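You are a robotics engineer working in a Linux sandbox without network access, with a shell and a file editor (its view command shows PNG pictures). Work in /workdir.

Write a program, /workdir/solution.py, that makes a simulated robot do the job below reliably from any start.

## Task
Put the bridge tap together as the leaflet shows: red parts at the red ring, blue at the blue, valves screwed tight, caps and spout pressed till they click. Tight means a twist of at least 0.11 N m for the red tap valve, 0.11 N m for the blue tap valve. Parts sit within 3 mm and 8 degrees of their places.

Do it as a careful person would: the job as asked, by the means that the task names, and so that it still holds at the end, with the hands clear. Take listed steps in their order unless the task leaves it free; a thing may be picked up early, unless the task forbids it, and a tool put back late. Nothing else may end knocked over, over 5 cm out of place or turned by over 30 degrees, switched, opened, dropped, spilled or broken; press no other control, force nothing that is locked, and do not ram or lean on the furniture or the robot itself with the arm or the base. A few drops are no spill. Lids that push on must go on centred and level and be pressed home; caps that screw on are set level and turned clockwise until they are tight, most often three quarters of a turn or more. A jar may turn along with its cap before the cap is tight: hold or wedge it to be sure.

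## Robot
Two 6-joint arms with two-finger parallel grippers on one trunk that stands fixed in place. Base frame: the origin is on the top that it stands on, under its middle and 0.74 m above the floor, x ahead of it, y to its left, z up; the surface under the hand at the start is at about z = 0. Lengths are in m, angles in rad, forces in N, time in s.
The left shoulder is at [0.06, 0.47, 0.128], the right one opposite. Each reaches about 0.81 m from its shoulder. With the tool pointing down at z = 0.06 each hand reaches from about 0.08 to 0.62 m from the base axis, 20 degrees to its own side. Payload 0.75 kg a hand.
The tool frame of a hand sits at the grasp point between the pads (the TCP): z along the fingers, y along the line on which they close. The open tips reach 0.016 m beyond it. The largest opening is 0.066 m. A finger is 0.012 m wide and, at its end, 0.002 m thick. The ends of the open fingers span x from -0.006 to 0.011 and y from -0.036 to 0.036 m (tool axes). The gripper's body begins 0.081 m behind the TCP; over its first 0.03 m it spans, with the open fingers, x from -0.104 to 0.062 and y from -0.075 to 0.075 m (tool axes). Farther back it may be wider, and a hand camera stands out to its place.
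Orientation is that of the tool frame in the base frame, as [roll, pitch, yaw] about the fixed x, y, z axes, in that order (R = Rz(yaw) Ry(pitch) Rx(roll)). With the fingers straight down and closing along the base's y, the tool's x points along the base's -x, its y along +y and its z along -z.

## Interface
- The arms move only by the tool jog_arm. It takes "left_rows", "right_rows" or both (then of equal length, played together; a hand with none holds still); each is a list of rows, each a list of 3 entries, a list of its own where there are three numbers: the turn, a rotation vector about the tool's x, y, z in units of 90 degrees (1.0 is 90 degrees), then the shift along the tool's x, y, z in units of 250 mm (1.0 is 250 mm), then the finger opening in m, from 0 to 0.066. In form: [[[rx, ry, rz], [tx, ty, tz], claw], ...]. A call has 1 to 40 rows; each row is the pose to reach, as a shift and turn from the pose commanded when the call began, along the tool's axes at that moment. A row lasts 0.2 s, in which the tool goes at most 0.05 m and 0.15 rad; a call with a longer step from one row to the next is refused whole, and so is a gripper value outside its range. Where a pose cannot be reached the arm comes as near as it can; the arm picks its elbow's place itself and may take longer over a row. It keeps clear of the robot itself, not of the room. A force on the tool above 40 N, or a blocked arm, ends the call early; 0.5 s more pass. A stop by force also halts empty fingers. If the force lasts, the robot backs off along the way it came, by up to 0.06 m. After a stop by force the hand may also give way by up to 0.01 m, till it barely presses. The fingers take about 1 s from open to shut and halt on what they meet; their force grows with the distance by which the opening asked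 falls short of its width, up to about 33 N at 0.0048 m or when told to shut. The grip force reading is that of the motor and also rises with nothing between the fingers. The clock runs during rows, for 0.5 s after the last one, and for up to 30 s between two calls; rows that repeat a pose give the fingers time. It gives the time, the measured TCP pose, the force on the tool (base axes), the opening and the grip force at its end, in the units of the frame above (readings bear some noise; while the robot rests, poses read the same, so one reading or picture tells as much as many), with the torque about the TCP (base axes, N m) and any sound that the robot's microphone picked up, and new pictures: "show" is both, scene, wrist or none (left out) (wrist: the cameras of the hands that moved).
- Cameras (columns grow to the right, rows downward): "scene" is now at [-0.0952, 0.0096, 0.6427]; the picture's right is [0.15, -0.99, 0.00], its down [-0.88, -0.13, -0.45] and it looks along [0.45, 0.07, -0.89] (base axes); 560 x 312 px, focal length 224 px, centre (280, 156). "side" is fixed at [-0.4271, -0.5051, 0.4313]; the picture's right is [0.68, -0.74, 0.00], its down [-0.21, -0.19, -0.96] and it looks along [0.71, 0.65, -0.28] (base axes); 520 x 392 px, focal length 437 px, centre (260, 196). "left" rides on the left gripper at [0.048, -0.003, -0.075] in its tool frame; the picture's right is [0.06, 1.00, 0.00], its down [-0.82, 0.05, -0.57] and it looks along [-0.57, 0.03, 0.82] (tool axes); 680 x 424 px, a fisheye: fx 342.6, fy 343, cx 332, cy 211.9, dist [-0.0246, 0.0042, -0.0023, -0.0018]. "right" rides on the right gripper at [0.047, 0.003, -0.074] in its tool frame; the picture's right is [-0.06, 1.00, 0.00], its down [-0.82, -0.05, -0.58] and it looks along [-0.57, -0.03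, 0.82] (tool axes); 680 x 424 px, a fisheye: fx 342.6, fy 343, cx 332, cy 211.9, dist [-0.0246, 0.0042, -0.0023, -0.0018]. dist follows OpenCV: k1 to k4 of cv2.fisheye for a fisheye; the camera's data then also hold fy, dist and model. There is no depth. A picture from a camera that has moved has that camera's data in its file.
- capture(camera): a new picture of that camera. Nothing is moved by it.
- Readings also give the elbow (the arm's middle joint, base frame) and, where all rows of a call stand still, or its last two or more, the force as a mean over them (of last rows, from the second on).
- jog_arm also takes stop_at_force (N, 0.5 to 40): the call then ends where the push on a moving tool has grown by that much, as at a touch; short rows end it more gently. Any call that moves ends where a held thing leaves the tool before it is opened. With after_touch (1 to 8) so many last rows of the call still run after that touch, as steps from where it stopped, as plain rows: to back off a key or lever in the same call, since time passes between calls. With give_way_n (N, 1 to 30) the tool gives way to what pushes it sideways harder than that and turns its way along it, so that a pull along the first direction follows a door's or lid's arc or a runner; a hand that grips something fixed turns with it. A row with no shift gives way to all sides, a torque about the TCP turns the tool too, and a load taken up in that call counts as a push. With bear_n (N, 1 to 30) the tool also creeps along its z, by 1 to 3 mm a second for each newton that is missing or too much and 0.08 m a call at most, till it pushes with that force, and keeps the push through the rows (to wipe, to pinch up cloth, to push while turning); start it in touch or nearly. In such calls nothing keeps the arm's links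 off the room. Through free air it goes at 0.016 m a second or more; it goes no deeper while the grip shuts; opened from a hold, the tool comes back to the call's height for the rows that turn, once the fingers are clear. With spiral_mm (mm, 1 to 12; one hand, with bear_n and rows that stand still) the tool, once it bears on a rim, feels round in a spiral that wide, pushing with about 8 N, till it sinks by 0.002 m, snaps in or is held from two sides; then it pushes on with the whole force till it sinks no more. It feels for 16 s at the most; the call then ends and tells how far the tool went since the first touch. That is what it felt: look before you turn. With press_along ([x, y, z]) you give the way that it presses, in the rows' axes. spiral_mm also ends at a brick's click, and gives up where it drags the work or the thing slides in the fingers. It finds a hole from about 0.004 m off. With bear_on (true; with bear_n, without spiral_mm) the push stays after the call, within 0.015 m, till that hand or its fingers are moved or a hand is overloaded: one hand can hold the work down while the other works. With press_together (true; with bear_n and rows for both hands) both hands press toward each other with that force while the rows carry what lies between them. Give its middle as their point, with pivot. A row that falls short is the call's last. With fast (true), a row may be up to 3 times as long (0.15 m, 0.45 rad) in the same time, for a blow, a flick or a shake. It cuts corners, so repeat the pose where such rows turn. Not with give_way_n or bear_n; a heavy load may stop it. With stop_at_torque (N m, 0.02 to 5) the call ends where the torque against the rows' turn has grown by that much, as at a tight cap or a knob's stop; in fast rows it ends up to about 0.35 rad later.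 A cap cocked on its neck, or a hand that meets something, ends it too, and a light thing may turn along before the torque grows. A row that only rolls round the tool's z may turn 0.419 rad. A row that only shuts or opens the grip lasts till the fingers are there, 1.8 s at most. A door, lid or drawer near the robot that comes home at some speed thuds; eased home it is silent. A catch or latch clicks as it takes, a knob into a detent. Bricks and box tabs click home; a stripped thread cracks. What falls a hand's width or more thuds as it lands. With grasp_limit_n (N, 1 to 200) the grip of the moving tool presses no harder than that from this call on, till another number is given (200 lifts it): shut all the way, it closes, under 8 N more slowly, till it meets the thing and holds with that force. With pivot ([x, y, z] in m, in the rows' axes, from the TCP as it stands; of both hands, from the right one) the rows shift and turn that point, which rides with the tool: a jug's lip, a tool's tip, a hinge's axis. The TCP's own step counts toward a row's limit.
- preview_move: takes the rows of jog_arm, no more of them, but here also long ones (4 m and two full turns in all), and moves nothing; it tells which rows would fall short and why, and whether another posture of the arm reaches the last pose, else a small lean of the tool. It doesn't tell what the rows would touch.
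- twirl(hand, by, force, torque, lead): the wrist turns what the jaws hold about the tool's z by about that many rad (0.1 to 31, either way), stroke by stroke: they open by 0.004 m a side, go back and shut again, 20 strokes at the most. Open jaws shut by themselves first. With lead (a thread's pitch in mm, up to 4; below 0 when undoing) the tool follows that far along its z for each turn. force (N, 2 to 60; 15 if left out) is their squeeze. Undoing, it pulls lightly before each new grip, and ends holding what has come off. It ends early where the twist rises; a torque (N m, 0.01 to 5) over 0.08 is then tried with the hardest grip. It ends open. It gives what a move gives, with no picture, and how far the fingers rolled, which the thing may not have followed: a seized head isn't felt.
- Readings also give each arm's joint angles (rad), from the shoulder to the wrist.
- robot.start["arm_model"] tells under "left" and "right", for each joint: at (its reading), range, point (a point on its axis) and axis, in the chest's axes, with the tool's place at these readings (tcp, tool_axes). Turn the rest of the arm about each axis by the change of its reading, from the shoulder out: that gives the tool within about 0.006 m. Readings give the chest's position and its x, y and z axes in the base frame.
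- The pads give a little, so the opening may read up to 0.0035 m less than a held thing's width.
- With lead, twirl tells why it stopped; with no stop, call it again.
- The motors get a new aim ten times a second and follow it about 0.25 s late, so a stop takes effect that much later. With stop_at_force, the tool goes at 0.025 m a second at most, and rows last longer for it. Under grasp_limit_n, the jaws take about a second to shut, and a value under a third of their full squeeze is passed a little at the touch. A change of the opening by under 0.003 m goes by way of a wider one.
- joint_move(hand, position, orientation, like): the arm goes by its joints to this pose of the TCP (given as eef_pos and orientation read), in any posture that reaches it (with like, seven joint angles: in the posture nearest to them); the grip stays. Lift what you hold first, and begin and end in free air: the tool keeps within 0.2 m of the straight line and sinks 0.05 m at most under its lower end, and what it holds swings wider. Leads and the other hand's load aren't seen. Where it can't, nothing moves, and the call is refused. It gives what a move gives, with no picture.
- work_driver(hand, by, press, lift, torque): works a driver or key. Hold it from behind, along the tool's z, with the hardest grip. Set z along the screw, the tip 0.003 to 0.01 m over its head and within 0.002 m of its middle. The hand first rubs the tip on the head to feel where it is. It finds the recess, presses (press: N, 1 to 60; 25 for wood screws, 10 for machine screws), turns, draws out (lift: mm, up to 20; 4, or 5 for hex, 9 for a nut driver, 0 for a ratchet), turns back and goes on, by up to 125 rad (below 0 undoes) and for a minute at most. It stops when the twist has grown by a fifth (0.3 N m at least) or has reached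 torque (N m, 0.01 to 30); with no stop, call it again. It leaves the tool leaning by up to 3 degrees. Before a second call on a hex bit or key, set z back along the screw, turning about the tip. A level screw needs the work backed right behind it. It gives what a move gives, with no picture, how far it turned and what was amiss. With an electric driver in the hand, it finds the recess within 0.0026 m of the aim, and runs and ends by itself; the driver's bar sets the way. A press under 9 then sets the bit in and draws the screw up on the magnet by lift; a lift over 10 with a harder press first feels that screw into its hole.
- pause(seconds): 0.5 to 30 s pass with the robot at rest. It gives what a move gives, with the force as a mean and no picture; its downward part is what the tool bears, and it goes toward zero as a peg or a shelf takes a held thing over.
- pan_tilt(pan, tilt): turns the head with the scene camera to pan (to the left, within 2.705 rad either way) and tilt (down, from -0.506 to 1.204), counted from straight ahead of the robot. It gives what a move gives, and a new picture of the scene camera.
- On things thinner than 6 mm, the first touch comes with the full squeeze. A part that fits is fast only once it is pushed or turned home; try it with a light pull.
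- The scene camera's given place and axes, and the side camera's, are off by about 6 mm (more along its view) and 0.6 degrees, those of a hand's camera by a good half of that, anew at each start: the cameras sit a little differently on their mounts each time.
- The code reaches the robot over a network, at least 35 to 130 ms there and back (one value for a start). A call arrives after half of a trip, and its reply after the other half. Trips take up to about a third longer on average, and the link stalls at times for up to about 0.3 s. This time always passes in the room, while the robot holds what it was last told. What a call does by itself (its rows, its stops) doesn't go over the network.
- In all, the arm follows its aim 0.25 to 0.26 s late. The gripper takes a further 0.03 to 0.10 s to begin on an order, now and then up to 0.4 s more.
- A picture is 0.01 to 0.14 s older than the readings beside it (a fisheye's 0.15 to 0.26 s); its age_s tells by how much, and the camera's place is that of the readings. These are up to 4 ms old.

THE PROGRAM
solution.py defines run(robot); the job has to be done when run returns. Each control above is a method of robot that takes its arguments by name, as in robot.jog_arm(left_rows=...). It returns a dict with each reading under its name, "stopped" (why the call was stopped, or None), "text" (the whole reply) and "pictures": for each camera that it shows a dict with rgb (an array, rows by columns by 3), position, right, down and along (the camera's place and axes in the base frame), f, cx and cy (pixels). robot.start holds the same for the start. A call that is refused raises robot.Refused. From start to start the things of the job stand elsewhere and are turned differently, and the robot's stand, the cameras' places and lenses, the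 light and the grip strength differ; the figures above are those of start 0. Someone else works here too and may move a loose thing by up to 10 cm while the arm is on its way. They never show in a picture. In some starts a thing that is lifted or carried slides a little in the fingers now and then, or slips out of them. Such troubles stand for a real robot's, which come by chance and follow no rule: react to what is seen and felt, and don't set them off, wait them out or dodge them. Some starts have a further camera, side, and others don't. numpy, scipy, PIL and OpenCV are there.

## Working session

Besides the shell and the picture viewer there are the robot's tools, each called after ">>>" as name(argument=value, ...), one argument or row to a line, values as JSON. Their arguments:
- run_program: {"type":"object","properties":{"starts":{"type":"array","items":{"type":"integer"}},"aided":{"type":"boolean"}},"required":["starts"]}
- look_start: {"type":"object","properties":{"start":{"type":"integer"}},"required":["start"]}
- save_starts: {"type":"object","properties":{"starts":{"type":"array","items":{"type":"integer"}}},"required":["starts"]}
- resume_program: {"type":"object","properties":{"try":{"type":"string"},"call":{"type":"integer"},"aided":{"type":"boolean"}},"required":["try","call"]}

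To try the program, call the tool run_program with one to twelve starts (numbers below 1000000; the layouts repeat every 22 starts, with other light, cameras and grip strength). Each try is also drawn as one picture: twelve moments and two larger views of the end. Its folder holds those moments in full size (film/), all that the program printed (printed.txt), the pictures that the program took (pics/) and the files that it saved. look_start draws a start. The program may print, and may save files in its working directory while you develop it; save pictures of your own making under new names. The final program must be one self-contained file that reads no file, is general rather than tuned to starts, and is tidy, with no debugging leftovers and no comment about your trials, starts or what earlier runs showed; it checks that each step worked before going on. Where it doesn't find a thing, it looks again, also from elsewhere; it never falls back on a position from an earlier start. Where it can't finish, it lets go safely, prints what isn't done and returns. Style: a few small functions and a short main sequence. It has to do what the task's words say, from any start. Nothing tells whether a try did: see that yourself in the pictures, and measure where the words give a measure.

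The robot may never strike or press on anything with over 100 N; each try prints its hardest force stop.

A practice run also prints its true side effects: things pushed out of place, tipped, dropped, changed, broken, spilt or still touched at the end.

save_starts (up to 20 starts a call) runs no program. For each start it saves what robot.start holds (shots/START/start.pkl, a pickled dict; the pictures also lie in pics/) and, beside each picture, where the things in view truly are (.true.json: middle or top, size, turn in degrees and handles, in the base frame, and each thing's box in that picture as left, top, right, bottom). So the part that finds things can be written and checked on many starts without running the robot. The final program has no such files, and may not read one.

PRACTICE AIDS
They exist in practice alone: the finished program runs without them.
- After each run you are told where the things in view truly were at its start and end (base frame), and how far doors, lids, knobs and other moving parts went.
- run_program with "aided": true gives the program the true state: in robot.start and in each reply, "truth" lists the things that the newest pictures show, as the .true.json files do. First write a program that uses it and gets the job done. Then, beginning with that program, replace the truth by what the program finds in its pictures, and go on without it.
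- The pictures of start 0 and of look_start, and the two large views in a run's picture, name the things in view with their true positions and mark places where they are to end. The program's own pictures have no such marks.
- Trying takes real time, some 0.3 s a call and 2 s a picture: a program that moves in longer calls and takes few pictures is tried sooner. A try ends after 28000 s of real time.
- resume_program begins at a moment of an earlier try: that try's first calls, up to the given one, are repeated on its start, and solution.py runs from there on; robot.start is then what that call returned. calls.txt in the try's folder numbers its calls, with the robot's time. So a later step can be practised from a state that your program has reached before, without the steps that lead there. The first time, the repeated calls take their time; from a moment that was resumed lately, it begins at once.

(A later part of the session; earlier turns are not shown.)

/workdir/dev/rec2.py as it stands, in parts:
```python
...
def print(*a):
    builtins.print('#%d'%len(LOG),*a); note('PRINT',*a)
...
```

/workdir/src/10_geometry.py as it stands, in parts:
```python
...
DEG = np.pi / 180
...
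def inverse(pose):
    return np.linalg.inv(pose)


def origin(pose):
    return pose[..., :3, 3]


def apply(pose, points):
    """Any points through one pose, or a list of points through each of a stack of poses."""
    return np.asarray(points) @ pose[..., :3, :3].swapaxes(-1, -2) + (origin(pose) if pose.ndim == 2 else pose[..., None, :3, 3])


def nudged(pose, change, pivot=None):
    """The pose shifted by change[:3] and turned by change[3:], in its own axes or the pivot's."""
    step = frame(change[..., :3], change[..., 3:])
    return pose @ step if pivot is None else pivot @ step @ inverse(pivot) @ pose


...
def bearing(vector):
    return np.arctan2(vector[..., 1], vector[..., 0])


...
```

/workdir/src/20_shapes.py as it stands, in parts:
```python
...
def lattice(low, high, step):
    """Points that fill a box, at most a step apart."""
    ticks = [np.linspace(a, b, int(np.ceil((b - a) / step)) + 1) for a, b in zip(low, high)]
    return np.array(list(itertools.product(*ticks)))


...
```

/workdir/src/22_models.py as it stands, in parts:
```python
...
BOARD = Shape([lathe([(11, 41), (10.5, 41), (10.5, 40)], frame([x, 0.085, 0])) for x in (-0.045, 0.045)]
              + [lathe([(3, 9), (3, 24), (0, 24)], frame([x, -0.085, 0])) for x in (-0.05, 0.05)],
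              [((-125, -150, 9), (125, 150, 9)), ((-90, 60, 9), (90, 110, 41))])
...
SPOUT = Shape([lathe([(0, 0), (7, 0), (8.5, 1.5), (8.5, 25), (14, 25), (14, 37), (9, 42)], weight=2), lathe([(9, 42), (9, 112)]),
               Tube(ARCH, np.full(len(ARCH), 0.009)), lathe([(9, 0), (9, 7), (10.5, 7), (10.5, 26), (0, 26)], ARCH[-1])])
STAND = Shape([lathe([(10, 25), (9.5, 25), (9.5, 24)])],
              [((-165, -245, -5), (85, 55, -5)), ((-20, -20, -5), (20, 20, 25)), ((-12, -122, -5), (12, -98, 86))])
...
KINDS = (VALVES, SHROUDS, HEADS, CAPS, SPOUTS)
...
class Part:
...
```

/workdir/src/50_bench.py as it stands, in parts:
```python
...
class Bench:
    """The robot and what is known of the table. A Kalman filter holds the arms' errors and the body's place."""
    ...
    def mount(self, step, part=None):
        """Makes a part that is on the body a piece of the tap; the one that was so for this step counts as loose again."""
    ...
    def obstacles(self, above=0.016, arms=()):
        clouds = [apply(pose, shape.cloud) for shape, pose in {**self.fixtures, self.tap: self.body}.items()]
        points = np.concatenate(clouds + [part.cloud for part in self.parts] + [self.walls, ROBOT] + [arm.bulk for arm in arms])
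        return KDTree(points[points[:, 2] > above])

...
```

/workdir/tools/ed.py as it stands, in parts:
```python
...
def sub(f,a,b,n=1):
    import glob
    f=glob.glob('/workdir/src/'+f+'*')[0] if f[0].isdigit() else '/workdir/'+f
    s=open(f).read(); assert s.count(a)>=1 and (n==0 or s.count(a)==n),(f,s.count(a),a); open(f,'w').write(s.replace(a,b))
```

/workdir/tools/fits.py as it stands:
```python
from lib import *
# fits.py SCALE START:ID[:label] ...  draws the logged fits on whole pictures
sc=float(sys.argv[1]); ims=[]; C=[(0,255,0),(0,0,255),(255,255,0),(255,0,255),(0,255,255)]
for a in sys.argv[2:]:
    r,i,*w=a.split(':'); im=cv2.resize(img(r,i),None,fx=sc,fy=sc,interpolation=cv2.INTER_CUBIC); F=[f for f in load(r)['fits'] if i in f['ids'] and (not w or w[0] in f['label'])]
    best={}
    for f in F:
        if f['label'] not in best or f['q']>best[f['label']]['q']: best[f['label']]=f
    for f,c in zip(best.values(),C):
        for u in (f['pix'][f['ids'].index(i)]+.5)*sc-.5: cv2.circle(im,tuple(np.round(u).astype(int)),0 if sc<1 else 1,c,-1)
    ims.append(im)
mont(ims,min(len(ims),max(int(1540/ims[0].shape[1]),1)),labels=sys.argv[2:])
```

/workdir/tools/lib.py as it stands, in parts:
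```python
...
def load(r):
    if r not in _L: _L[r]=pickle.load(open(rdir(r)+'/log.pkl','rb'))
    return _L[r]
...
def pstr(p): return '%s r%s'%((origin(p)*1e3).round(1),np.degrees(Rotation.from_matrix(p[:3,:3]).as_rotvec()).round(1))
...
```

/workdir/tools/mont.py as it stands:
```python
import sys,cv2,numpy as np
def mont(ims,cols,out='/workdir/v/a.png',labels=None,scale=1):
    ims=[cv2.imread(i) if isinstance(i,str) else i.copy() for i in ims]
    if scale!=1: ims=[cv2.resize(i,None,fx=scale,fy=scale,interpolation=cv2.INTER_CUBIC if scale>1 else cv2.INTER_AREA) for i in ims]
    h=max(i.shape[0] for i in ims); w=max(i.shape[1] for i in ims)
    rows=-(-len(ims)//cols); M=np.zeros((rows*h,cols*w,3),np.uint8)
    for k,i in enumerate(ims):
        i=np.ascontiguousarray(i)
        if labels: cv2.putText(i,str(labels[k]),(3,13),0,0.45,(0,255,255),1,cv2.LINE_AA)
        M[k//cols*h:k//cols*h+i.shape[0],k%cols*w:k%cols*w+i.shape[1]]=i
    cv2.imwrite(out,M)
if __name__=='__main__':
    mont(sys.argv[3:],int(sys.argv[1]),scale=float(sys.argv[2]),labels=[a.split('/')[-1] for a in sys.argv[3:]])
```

```bash
cd /workdir/tools; cat ed.py o.sh; python3 - <<'E'
from ed import sub
sub('60','[*bench.parts, *bench.mounted])','[*bench.parts, *bench.mounted.values()])')
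E
python3 sm.py 028
```

```text
import sys
def sub(f,a,b,n=1):
    import glob
    f=glob.glob('/workdir/src/'+f+'*')[0] if f[0].isdigit() else '/workdir/'+f
    s=open(f).read(); assert s.count(a)>=1 and (n==0 or s.count(a)==n),(f,s.count(a),a); open(f,'w').write(s.replace(a,b))
#!/bin/bash
# o.sh START FROMCALL TOCALL [grep -v pattern]
d=$(ls -d /workdir/runs/*_start$1 | tail -1); python3 - "$d/out.txt" "$2" "$3" "${4:-}" <<'P' | cut -c1-${W:-260}
import sys,re
n=0
for l in open(sys.argv[1]):
    m=re.match(r' +#(\d+)',l)
    if m: n=int(m[1])
    if int(sys.argv[2])<=n<=int(sys.argv[3]) and not re.match(r' +#\d+ capture \S+ *$',l) and not (sys.argv[4] and re.search(sys.argv[4],l) and "['" not in l and '["' not in l):
        print(re.sub(r' +',' ',l.rstrip()).replace('[ ','[').replace(' ]',']'))
P
## 028_start80
 | bva@6 SURVEYeeeeeeeeeeeTps{body#145 [-1. -6.  2.]}m | rva@164 Tpsm | bsh@245 Tpm | rsh@275 Tpm | bhe@305 T{#311  the held thing left the too} <cross head has left the fingers.> SURVEYee | bhe@325 Tpm | rhe@355 Tpm | bca@385 Tpm | rca@410 Tpm | msp@435 Tpw <spout does not sit right in the fing> DOWNeSURVEYe | msp@471 TpwwwmADJTT{#529 pop}pwwwm | bhe@562 m | rhe@566 m <The tap is together.>  <cpu 368> 
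## 028_start82
 | bva@6 SURVEYeeeeeeeeAROUNDeeeeeeeeeeeeTpsm | rva@266 Tpsm | bsh@345 Tpm | rsh@378 Tpppppm | bhe@442 Tppm | rhe@482 Tpm | bca@510 Tpm | rca@535 Tpppm | msp@582 Tpw <spout does not sit right in the fing> DOWNeSURVEY <cpu 242> 
## 028_start83
 | bva@6 SURVEYeeeeeeeeeTpsm | rva@158 Tpsm | bsh@243 Tpm | rsh@272 Tpm | bhe@302 Tpm | rhe@331 Tpppm | bca@379 Tpm | rca@403 Tpm | msp@428 Tpwwwm | bhe@471 m | rhe@475 m <The tap is together.>  <cpu 175> 
## 028_start85
 | bva@6 SURVEYeeeeeeeeeee <WARN Mean of empty slice. ['__get__', 'tints', 'median', '_ureduce', '_median', 'mean', '_mean', '_showwarnmsg', '<lambda>']>  <WARN invalid value encountered in divide ['__get__', 'tints', 'median', '_ureduce', '_median', 'mean', '_mean', '_showwarnmsg', '<lambda>']> Tpsm | rva@167 Tpsm | bsh@243 Tpm | rsh@274 Tpm | bhe@303 Tpm | rhe@333 Tpm | bca@362 TDOWNeT{#391  the force on the tool passe}pppppppppppppppppm | rca@618 Tpm | msp@644 Tpwwwm | bhe@686 m | rhe@690 m <The tap is together.>  <cpu 225> 
```

```bash
cd /workdir/tools; W=200 ./o.sh 82 582 600; echo; W=200 ./o.sh 80 435 452
```

```text
 fit views_of_tap tap R51 q0.41 [228.1 -31. -0.6] lean 0.3@45 yaw -9.4 chg [0.1 -0.6 -0.4] [-0.3 0.1 0.]
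 fit views_of_tap tap R52 q0.40 [228.8 -30.2 1.5] lean 0.5@-170 yaw -9.2 chg [-1.1 -1. 0.9] [0.3 -0.4 0.1]
 fit measure CAP R51 R52 q0.45 [-75.5 -0.4 132.9] lean 0.5@-101 yaw -15.2 chg [-0.4 -0.5 0.7] [0.5 0. -0.2] TRUE d[-0.4 -0.4 0.6] yaw -153.0 tilt 0 z 0.132
 fit measure CAP R51 R52 q0.48 [-75.7 -0.4 133.] lean 2.7@-76 yaw -15.8 chg [-0.6 -0.5 0.8] [2.4 1.4 -0.8] TRUE d[-0.5 -0.7 0.8] yaw -153.0 tilt 0 z 0.132
== install middle spout @582
 PLAN cost 3.3 right False cpu 8
== take_hold right spout [416.3 -402.4 15.4] lean 0.8@165 yaw -91.9 grasp z165 az-90 tilt34
 #583 t1336 r 14 [342.5 -398.6 220.8] lag [-0.8 0.7 0.2] F [5.9 3.5 4.2] Tz -0.12 w33.6
 fit take_hold SPOUT R53 q0.32 [416.4 -400.7 12.] lean 1.0@165 yaw -91.0 chg [-1.7 0. -3.4] [0.2 -0. 0.9] TRUE d[2.7 3.5 -3.] yaw -92.0 tilt 0 z 0.014
 #585 t1338 r 5 [355. -399.3 196.5] lag [-1.9 -0.3 0.1] F [-0.1 -0.1 5.2] Tz -0.1 w33.6
 #586 t1340 r 6 [370.9 -398.4 176.4] lag [-0.2 0.9 0.6] F [0.2 1.6 5.] Tz -0.11 w33.6
 #587 t1341 r 1 [370.9 -398.9 175.9] lag [-0.2 0.4 0.1] F [-1.1 0.1 1.8] Tz 0.05 w17.2
 #588 t1344 r 11 [371.3 -400. 223.8] lag [-0.2 -0.9 -2.1] F [2.5 -0.3 -8.3] Tz 0.09 w17.2
== thread_on
== sight_spout
 #589 t1354 r 40 [218.4 -105. 340.6] lag [17.3 -15.6 64.4] F [-4. -7.1 -10.1] Tz -0.08 w17.2
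 #590 t1356 r 6 [222.2 -73.2 283.5] lag [0.2 -1.6 -0.6] F [-2.3 -5.9 -3.5] Tz 0.03 w17.2
== watch
 #591 t1360 l 15 [192.3 83.7 203.1] lag [-0.6 2.6 -2.2] F [1.2 -1.6 5.7] Tz -0.02 w66.0
 #593 t1364 l 12 [297. 66.3 201.7] lag [-0.8 1.8 -3.6] F [-10.7 9. -3.4] Tz 0.19 w66.0
 fit views_of_tap tap L82 q0.39 [228. -31. 0.4] lean 0.2@-102 yaw -9.5 chg [-0.8 -1.6 0.4] [0.2 -0. -0.1]
 fit views_of_tap tap L83 q0.43 [225.6 -29.9 -0.3] lean 0.6@-18 yaw -9.7 chg [-2.3 -0.7 -0.3] [0.1 0.5 -0.3]
 fit watch SPOUT L82 L83 q0.27 [-20.1 6. 125.8] lean 2.9@-26 yaw 3.4 chg [6. -10.3 -2.9] [4. 1.6 -1.2] TRUE d[-22.2 -39.1 1.3] yaw -11.0 tilt 34 z 0.1
 fit watch SPOUT L82 L83 q0.29 [-29.1 37.9 143.3] lean 19.2@-73 yaw 7.7 chg [-7.9 -9.4 -7.] [7.4 19. -3.4] TRUE d[-22.7 -29.6 -1.9] yaw -11.0 tilt 34 z 0.1
PRINT Trouble: the spout does not sit right in the fingers.
== recover
== set_down
 #595 t1371 l 21 [316.6 470.3 309.3] lag [0.3 -0.2 1.8] F [9.2 -0.4 6.5] Tz -0.06 w66.0
 #596 t1378 r 27 [144. -224.9 199.6] lag [0.2 -0.3 0.1] F [2.4 9.6 1.3] Tz -0.04 w17.2
 #597 t1380 r 7 [143.9 -225.6 180.8] lag [-0.9 -2.1 -0.1] F [1.1 0.1 3.6] Tz -0.04 w17.2
 #598 t1381 r 5 [143.9 -225.9 178.2] lag [-0.6 -2.1 0.4] F [1.4 -0.6 3.8] Tz 0.02 w17.2
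 #599 t1383 r 5 [143.9 -225.5 175.2] lag [-0.6 -2.1 0.3] F [0.1 1.1 3.4] Tz 0.02 w17.2
 #600 t1384 r 4 [144.3 -224.9 172.2] lag [-0.2 -1.5 0.3] F [0.9 0.6 3.6] Tz -0.02 w17.2

 fit views_of_tap tap L69 q0.44 [232.3 92.3 0.4] lean 0.4@-2 yaw 175.1 chg [0.5 1.7 -0.2] [0.2 0.4 1.1]
 fit views_of_tap tap L70 q0.43 [233.3 93.5 0.6] lean 0.5@-112 yaw 175.2 chg [0.3 2.1 0.7] [0.4 -0.4 1.2]
 fit measure CAP L69 L70 q0.49 [-74.6 -0.3 132.1] lean 0.4@-53 yaw -149.3 chg [-0.2 0.4 -0.1] [-0.4 -0. 0.6] TRUE d[-0.5 1.1 -0.1] yaw 128.0 tilt 0 z 0.132
 fit measure CAP L69 L70 q0.51 [-74.4 -0.3 132.2] lean 1.4@-138 yaw -150.7 chg [-0.4 0.6 -0.] [-0.3 1.4 -0.8] TRUE d[-0.6 1.2 -0.1] yaw 128.0 tilt 0 z 0.132
== install middle spout @435
 PLAN cost 8.0 right False cpu 13
== take_hold right spout [367.8 -231.1 12.3] lean 0.3@161 yaw -88.5 grasp z167 az-99 tilt54
 #436 t1142 l 23 [315.5 469. 300.5] lag [-1.8 -0.4 0.9] F [8.3 -1.4 6.1] Tz -0.02 w65.8
 #437 t1149 r 29 [362.4 -254.7 206.7] lag [1.6 -1.3 -1.4] F [-5. -2.6 -1.4] Tz 0.06 w34.0
 fit take_hold SPOUT R16 q0.41 [365.7 -226.8 13.3] lean 0.5@137 yaw -87.2 chg [-4.3 -2. 1.1] [0.1 -0.3 1.3] TRUE d[2.9 4.1 -1.1] yaw -88.0 tilt 0 z 0.014
 #439 t1151 r 5 [341.7 -240.1 195.5] lag [0.5 -1.5 1.] F [12.9 3.8 0.2] Tz 0.2 w34.0
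 #440 t1152 r 6 [324. -229. 179.8] lag [0.4 -0.4 0.] F [13.7 4.6 -0.3] Tz 0.21 w34.0
 #441 t1154 r 1 [323.9 -228.7 179.6] lag [0.3 -0.1 -0.2] F [12.4 3. 0.2] Tz 0.17 w16.5
 #442 t1157 r 11 [323.7 -228.4 227.5] lag [2. -1.3 -1.9] F [1.3 -0.1 -8.7] Tz -0.15 w16.5
== thread_on
== sight_spout
 #443 t1164 r 29 [236.7 132.4 282.7] lag [-0.8 -1.4 -2.9] F [-2.2 -10.9 -3.8] Tz -0.01 w15.0
== watch
 #444 t1170 l 23 [329.1 162.2 205.9] lag [1.2 1.5 0.5] F [-8.2 6.3 -1.3] Tz -0.18 w65.8
 #446 t1179 l 21 [189.6 223.1 172.2] lag [-1.3 0.8 -1.2] F [-1.7 -0.2 2.9] Tz 0.15 w65.8
 fit views_of_tap tap L71 q0.42 [230.9 93.3 -1.] lean 0.5@-64 yaw 174.4 chg [2. -0.2 -1.] [-0.4 -0.3 0.3]
 fit views_of_tap tap L72 q0.39 [229.8 92.6 -1.2] lean 0.4@-1 yaw 174.6 chg [2.7 -0.3 -1.2] [0. -0.4 0.5]
 fit watch SPOUT L71 L72 q0.29 [4.8 -18.8 108.] lean 6.8@117 yaw 0.8 chg [3.2 -0.8 5.3] [-0.9 -5.6 4.3] TRUE d[-23.3 -17.6 -17.1] yaw 178.0 tilt 28 z 0.109
 fit watch SPOUT L71 L72 q0.31 [1.8 -31.3 107.7] lean 11.1@107 yaw 0.4 chg [4.3 -4.6 5.5] [0.5 -9.3 6.7] TRUE d[-19.1 -13. -14.2] yaw 178.0 tilt 28 z 0.109
PRINT Trouble: the spout does not sit right in the fingers.
== recover
== set_down
 #448 t1188 l 18 [316.6 469. 300.5] lag [-0.7 -0.5 1.] F [-5.9 -0.1 -6.7] Tz -0.05 w65.8
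 #449 t1192 r 16 [189.6 -83.1 166.3] lag [13.3 4.1 5.1] F [2.6 -6. 9.3] Tz 0.01 w14.5
 #450 t1194 r 7 [181.6 -81.7 141.7] lag [4.7 1.4 1.8] F [1.5 1.6 8.7] Tz -0.02 w14.3
 #451 t1196 r 5 [181.5 -82.5 137.4] lag [4.3 0.4 0.8] F [1.7 0.9 7.6] Tz -0.01 w14.3
 #452 t1197 r 5 [181.3 -82.5 134.3] lag [3.6 1.2 0.8] F [1.8 2.2 6.3] Tz -0.02 w14.0
```

```bash
cd /workdir/tools; cat s1.py; cat s2.py; export OMP_NUM_THREADS=1; python3 s1.py 8 028_start82 028_start80 | cut -c1-220
```

```text
from lib import *
for r in sys.argv[2:]:
    L=load(r); L=L['log'] if isinstance(L,dict) else L; n=0; print('==',r); last={}
    for i,(name,k,o) in enumerate(L):
        last={**last,**o}
        for t in o.get('truth') or []:
            if 'spout' in t['name'] and (t['foot_top_z'][0]>0.02 or n):
                o=last; h=min(('left','right'),key=lambda h:length(np.array(o[h+'_eef_pos'])-t['centre']))
                if n<int(sys.argv[1]) and o.get('pictures'): print(i,'t%.0f'%o['time_s'],t['centre'],'yaw',t['yaw'],'tilt',t['tilt'],t['foot_top_z'],'w%.1f'%(o[h+'_grip_width']*1e3),o[h+'_gripper_force'],'rel',((np.array(t['centre'])-o[h+'_eef_pos'])*1e3).round()); n+=1
from lib import *
r=sys.argv[1]; L=load(r); out=[]
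for i in sys.argv[2:]:
    f=[f for f in L['fits'] if i in f['ids'] and f['label'].startswith('watch')][0]; g=[f for f in L['fits'] if i in f['ids'] and f['label'].endswith('tap')][-1]
    v=getview(r,i); v.pose=f['cams'][f['ids'].index(i)]; c=v.pixels(origin(raised(SOCKET,.012))[None])[0]
    k=3; lo=c-(62,85); im=cv2.warpAffine(img(r,i),np.array([[k,0,-lo[0]*k],[0,k,-lo[1]*k]]),(375,510),flags=cv2.INTER_CUBIC)
    for P,col in ((f['pix'][f['ids'].index(i)],(0,255,0)),(g['pix'][0],(255,255,0))):
        for u in (P-lo)*k: cv2.circle(im,tuple(np.round(u).astype(int)),1,col,-1)
    out.append(im)
mont(out,4,labels=sys.argv[2:],scale=1)
== 028_start82
592 t1360 [0.232, -0.043, 0.211] yaw -11.0 tilt 34 [0.1, 0.322] w17.2 33.2 rel [  6.  31. -65.]
594 t1364 [0.232, -0.042, 0.211] yaw -11.0 tilt 34 [0.1, 0.322] w17.2 33.5 rel [  6.  32. -65.]
608 t1396 [0.192, -0.213, 0.015] yaw 109.0 tilt 88 [-0.007, 0.036] w66.0 0.0 rel [  31.   14. -200.]
610 t1401 [0.192, -0.213, 0.015] yaw 109.0 tilt 88 [-0.007, 0.036] w66.0 0.1 rel [  55.  -66. -202.]
612 t1411 [0.192, -0.213, 0.015] yaw 109.0 tilt 88 [-0.007, 0.036] w66.0 0.1 rel [-125.  265. -279.]
== 028_start80
445 t1170 [0.259, 0.173, 0.218] yaw 178.0 tilt 28 [0.11, 0.327] w65.8 0.0 rel [-72.   6.   7.]
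447 t1179 [0.259, 0.173, 0.218] yaw 178.0 tilt 28 [0.109, 0.326] w15.0 25.6 rel [ 10.  48. -55.]
463 t1214 [0.145, -0.046, 0.015] yaw 99.0 tilt 86 [-0.01, 0.039] w66.0 0.2 rel [  22.   84. -142.]
465 t1219 [0.145, -0.046, 0.015] yaw 99.0 tilt 86 [-0.01, 0.039] w66.0 0.0 rel [ -42.   35. -146.]
467 t1236 [0.145, -0.046, 0.015] yaw 99.0 tilt 86 [-0.01, 0.039] w66.0 0.0 rel [-167.  421. -283.]
469 t1248 [0.145, -0.046, 0.015] yaw 99.0 tilt 86 [-0.01, 0.039] w66.0 0.1 rel [-318.  362. -180.]
471 t1253 [0.145, -0.046, 0.015] yaw 99.0 tilt 86 [-0.01, 0.039] w66.0 0.1 rel [-362.  450. -138.]
473 t1272 [0.145, -0.046, 0.015] yaw 99.0 tilt 86 [-0.01, 0.039] w34.0 0.1 rel [-92.  72. -57.]
```

```bash
cd /workdir/tools; export OMP_NUM_THREADS=1; cat pics.py lib.py | head -70; ls ../runs/028_start82 ../runs/028_start82/film; python3 fits.py 0.9 82:L82:watch 82:L83:watch 80:L71:watch 80:L72:watch
```

```text
from lib import *
r=sys.argv[1]; sc=float(sys.argv[2]); ids=sys.argv[3:]
mont([img(r,i) for i in ids],min(len(ids),int(1540/(680*sc))),labels=ids,scale=sc)
import glob,pickle,sys,os,json
sys.path.insert(0,'/workdir/tools')
exec(compile(''.join(open(f).read() for f in sorted(glob.glob('/workdir/src/*.py'))),'/workdir/solution.py','exec'))
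from mont import mont
np.set_printoptions(precision=2,suppress=True,linewidth=190)
def rdir(r): return sorted(glob.glob(f'/workdir/runs/{r}*' if '_' in str(r) else f'/workdir/runs/*_start{r}'))[-1] if not str(r).startswith(('runs','/')) else r
_L={}
def load(r):
    if r not in _L: _L[r]=pickle.load(open(rdir(r)+'/log.pkl','rb'))
    return _L[r]
def img(r,i):
    F=sorted(glob.glob(f'{rdir(r)}/pics/*_'+dict(L='left',R='right',S='scene')[i[0]]+'.png'),key=lambda f:int(f.split('/')[-1].split('_')[0]))
    return cv2.imread(F[int(i[1:])-1+(dict(L='left',R='right',S='scene')[i[0]] in load(r)['log'][0][2].get('pictures',{}))])
def getview(r,i):
    lens,pose=load(r)['views'][i]; return View({**lens,'rgb':img(r,i)[...,::-1]},pose)
def overlay(im,pix,size=300,pad=15,col=(0,255,0),dots=True):
    if size is None: k=1; lo=np.zeros(2); out=im.copy()
    else:
        p=np.clip(pix,0,im.shape[1::-1]); c=(p.min(0)+p.max(0))/2; h=(p.max(0)-p.min(0)).max()/2+pad; k=size/(2*h); lo=c-h
        out=cv2.warpAffine(im,np.array([[k,0,-lo[0]*k],[0,k,-lo[1]*k]]),(size,size),flags=cv2.INTER_CUBIC)
    if dots:
        for u in (pix-lo)*k: cv2.circle(out,tuple(np.round(u).astype(int)),1,col,-1)
    return out
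def pstr(p): return '%s r%s'%((origin(p)*1e3).round(1),np.degrees(Rotation.from_matrix(p[:3,:3]).as_rotvec()).round(1))
def dstr(d): return '%s %s'%((d[:3]*1e3).round(1),np.degrees(d[3:]).round(1))
def bgr(v): return np.ascontiguousarray(v.lens['rgb'][...,::-1])
def rays(v,pix):
    u=(np.asarray(pix,float)-v.centre)/v.focus; r=length(u); a=np.arctan(r)
    if 'dist' in v.lens:
        for _ in range(8): a=r/v.widening(a)
    return np.concatenate([unit(u)*np.sin(a)[...,None],np.cos(a)[...,None]],-1)@v.pose[:3,:3].T
def flat(v,c,xr,zr,k=10,up=UP,gamma=.7,grid=True):
    c=np.array(c,float); side=unit(np.cross(c-origin(v.pose),up))
    X,Z=np.meshgrid(np.arange(xr[0]*k,xr[1]*k)/k,np.arange(zr[1]*k,zr[0]*k,-1)/k)
    im=sample(bgr(v),v.pixels(c+MM*(X[...,None]*side+Z[...,None]*up)),cv2.INTER_CUBIC); im=(255*(im/255.)**gamma).astype(np.uint8); g=im.copy()
    if not grid: return im
    for x in range(-300,300,5): cv2.line(g,(int((x-xr[0])*k),0),(int((x-xr[0])*k),9999),(0,255,0) if x%10==0 else (200,200,200),1)
    for z in range(-300,300,5):
        cv2.line(g,(0,int((zr[1]-z)*k)),(9999,int((zr[1]-z)*k)),(0,255,0) if z%10==0 else (200,200,200),1)
    im=cv2.addWeighted(im,.75,g,.25,0)
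    for z in range(-300,300,10): cv2.putText(im,str(z),(0,int((zr[1]-z)*k)),0,.4,(0,255,255),1)
    return im
../runs/028_start82:
calls.txt
film
film.png
log.pkl
out.txt
pics
printed.txt
solution.py

../runs/028_start82/film:
00_0s.png
01_50s.png
02_95s.png
03_156s.png
04_235s.png
05_336s.png
06_528s.png
07_724s.png
08_944s.png
09_1110s.png
10_1300s.png
11_1411s.png
```

View /workdir/v/a.png

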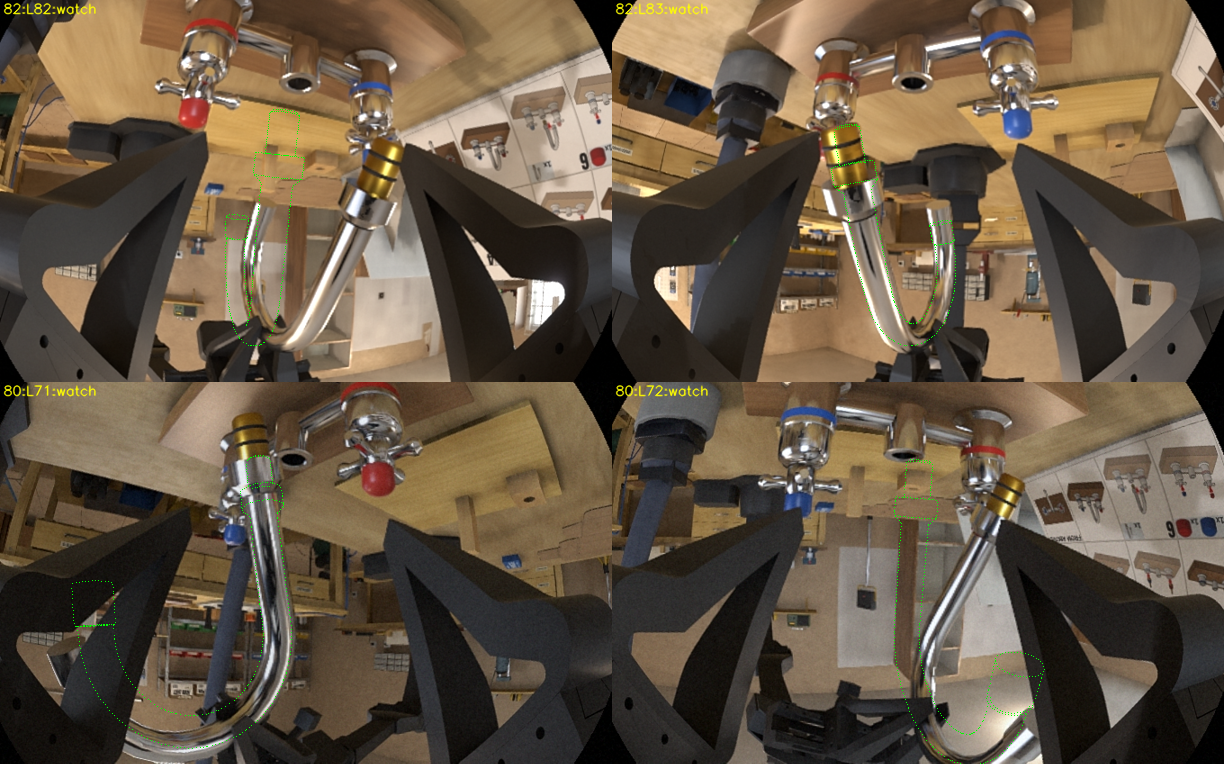

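```bash
cd /workdir/tools; export OMP_NUM_THREADS=1; cat s4.py; cat > s9.py <<'E'
from lib import *
# replay the commanded rows of the carry and print spout lean, foot, and clearance
r=sys.argv[1]; a,b=map(int,sys.argv[2:4]); L=load(r); log=L['log']
class R: start=log[0][2]
B=Bench(R); S=L['keep']['check'][max(k for k in L['keep']['check'] if k<=a)]
B.state[:]=S['state']; B.fixtures={BOARD:S['board'],STAND:S['stand']}; K={k.name:k for k in KINDS}
B.mounted={(K[p[0]],c):Part(K[p[0]],*p[1:]) for c,p in S['mounted']}; B.mount(None)
B.walls=(S['walls'][:,None]+lattice((0,0,0),(0,0,.27),.012)).reshape(-1,3)
sp=[p for p in S['parts'] if p[0]=='spout'][0][2]; print('stand',pstr(S['stand']),'body',pstr(B.body))
h='left' if 'left_rows' in log[a][1] else 'right'; A=B.arms[h=='right']; A.reply=log[a][2]; held=inverse(A.pose)@sp; ob=B.obstacles(0)
for i in range(a+1,b+1):
    n,k,o=log[i]
    if h+'_rows' not in k: continue
    P0=A.pose; A.reply=o
    print('#',i,'F',o[h+'_force'],'T',o[h+'_ft_torque'],'w',o[h+'_grip_width'],o[h+'_gripper_force'])
    for j,row in enumerate(k[h+'_rows']):
        P=nudged(P0,np.r_[np.array(row[1])*.25,np.array(row[0])*np.pi/2])@held
        if j%2==0: print('   ',j,(origin(P)*1e3).round(),'in-plane %.0f across %.0f yaw %.0f'%(np.degrees(np.arcsin(P[2,1])),np.degrees(np.arcsin(P[2,0])),bearing(P[:,0])/DEG),'gap %.0f'%(ob.query(apply(P,SPOUT.cloud))[0].min()*1e3))
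E
python3 s9.py 028_start82 587 590; python3 s9.py 028_start80 441 443
```

```text
from lib import *
r=sys.argv[1]; L=load(r); log=L['log']; B=on_table(*L['keep']['state'][18:])
F={}
for f in L['fits']:
    if f['label'].startswith('watch'): F.setdefault(tuple(f['ids']),f)
for ids,f in F.items():
    h='right' if ids[0][0]=='L' else 'left'
    rp=lambda o:inverse(B)@frame(o[h+'_eef_pos'],Rotation.from_euler('xyz',o[h+'_orientation']).as_rotvec())
    c=L['views'][ids[-1]][0]['call']; held=inverse(rp(log[c-1][2]))@f['pose']; s=''
    for n in range(c+1,min(c+12,len(log))):
        if h+'_rows' not in log[n][1]: break
        s+=' (%.1f %.1f %.0f)'%tuple(origin(rp(log[n][2])@held)*1e3)
    print(*ids,(origin(f['pose'])*1e3).round(1),s)
stand [ 415.8 -402.2   15.3] r[  0.3  -0.5 -92. ] body [229. -30.   0.] r[ 0.   0.  -9.4]
# 588 F [2.5, -0.3, -8.3] T [0.18, -0.18, 0.09] w 0.0172 32.5
    0 [ 422. -401.   26.] in-plane 2 across -0 yaw -92 gap 0
    2 [ 423. -402.   41.] in-plane 2 across -0 yaw -92 gap 0
    4 [ 423. -403.   53.] in-plane 2 across -0 yaw -92 gap 12
    6 [ 423. -405.   65.] in-plane 2 across -0 yaw -92 gap 25
    8 [ 423. -406.   75.] in-plane 2 across -0 yaw -92 gap 34
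    10 [ 423. -406.   76.] in-plane 2 across -0 yaw -93 gap 36
# 589 F [-4.0, -7.1, -10.1] T [0.1, -0.22, -0.08] w 0.0172 33.5
    0 [ 415. -398.   62.] in-plane 0 across -1 yaw -94 gap 22
    2 [ 417. -362.   67.] in-plane -2 across -11 yaw -105 gap 29
    4 [ 420. -327.   77.] in-plane -6 across -20 yaw -117 gap 59
    6 [ 424. -294.   90.] in-plane -12 across -27 yaw -131 gap 90
    8 [ 429. -263.  105.] in-plane -20 across -33 yaw -147 gap 71
    10 [ 434. -235.  122.] in-plane -29 across -34 yaw -164 gap 59
    12 [ 439. -211.  138.] in-plane -39 across -32 yaw 179 gap 54
    14 [ 443. -190.  154.] in-plane -49 across -27 yaw 163 gap 50
    16 [ 446. -172.  169.] in-plane -59 across -19 yaw 150 gap 48
    18 [ 447. -158.  181.] in-plane -67 across -9 yaw 138 gap 47
    20 [ 446. -146.  191.] in-plane -71 across 1 yaw 128 gap 49
    22 [ 443. -136.  198.] in-plane -67 across 12 yaw 117 gap 52
    24 [ 436. -127.  202.] in-plane -58 across 22 yaw 106 gap 60
    26 [ 425. -119.  203.] in-plane -47 across 31 yaw 93 gap 71
    28 [ 410. -110.  202.] in-plane -36 across 37 yaw 77 gap 85
    30 [ 392. -100.  200.] in-plane -26 across 40 yaw 58 gap 96
    32 [369. -89. 198.] in-plane -15 across 39 yaw 39 gap 81
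    34 [342. -76. 196.] in-plane -6 across 34 yaw 23 gap 60
    36 [312. -62. 196.] in-plane 1 across 25 yaw 9 gap 48
    38 [279. -47. 198.] in-plane 7 across 15 yaw -2 gap 54
# 590 F [-2.3, -5.9, -3.5] T [-0.28, -0.02, 0.03] w 0.0172 32.1
    0 [231. -38. 190.] in-plane 7 across 3 yaw -10 gap 72
    2 [230. -34. 139.] in-plane 1 across 1 yaw -10 gap 38
    4 [229. -33. 121.] in-plane -1 across 0 yaw -10 gap 27
stand [ 367.7 -231.    12.2] r[  0.1  -0.2 -88.7] body [233.3  92.    0. ] r[  0.    0.  174.1]
# 442 F [1.3, -0.1, -8.7] T [-0.08, -0.27, -0.15] w 0.0165 26.0
    0 [ 372. -229.   17.] in-plane 1 across -0 yaw -88 gap 0
    2 [ 372. -228.   30.] in-plane 1 across -0 yaw -88 gap 1
    4 [ 371. -228.   42.] in-plane 1 across -0 yaw -88 gap 5
    6 [ 370. -227.   55.] in-plane 1 across -0 yaw -88 gap 17
    8 [ 369. -227.   64.] in-plane 1 across -0 yaw -88 gap 27
    10 [ 369. -227.   65.] in-plane 1 across -0 yaw -88 gap 28
# 443 F [-2.2, -10.9, -3.8] T [-0.08, 0.14, -0.01] w 0.015 25.7
    0 [ 369. -232.   69.] in-plane 2 across 0 yaw -88 gap 32
    2 [ 375. -245.   69.] in-plane 4 across 8 yaw -93 gap 31
    4 [ 382. -263.   68.] in-plane 9 across 19 yaw -102 gap 29
    6 [ 386. -271.   77.] in-plane 17 across 26 yaw -116 gap 30
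    8 [ 384. -265.   90.] in-plane 26 across 28 yaw -132 gap 49
    10 [ 374. -243.  103.] in-plane 34 across 23 yaw -147 gap 61
    12 [ 358. -205.  111.] in-plane 38 across 15 yaw -160 gap 70
    14 [ 336. -153.  115.] in-plane 34 across 7 yaw -169 gap 49
    16 [313. -95. 119.] in-plane 26 across 1 yaw -177 gap 15
    18 [287. -36. 126.] in-plane 16 across -1 yaw 178 gap 32
    20 [256.  23. 139.] in-plane 6 across -1 yaw 174 gap 50
    22 [223.  76. 154.] in-plane -3 across 2 yaw 173 gap 43
    24 [224.  76. 110.] in-plane 1 across 2 yaw 173 gap 15
    26 [224.  74.  76.] in-plane 4 across 2 yaw 172 gap 2
    28 [224.  74.  71.] in-plane 5 across 2 yaw 172 gap 1
```

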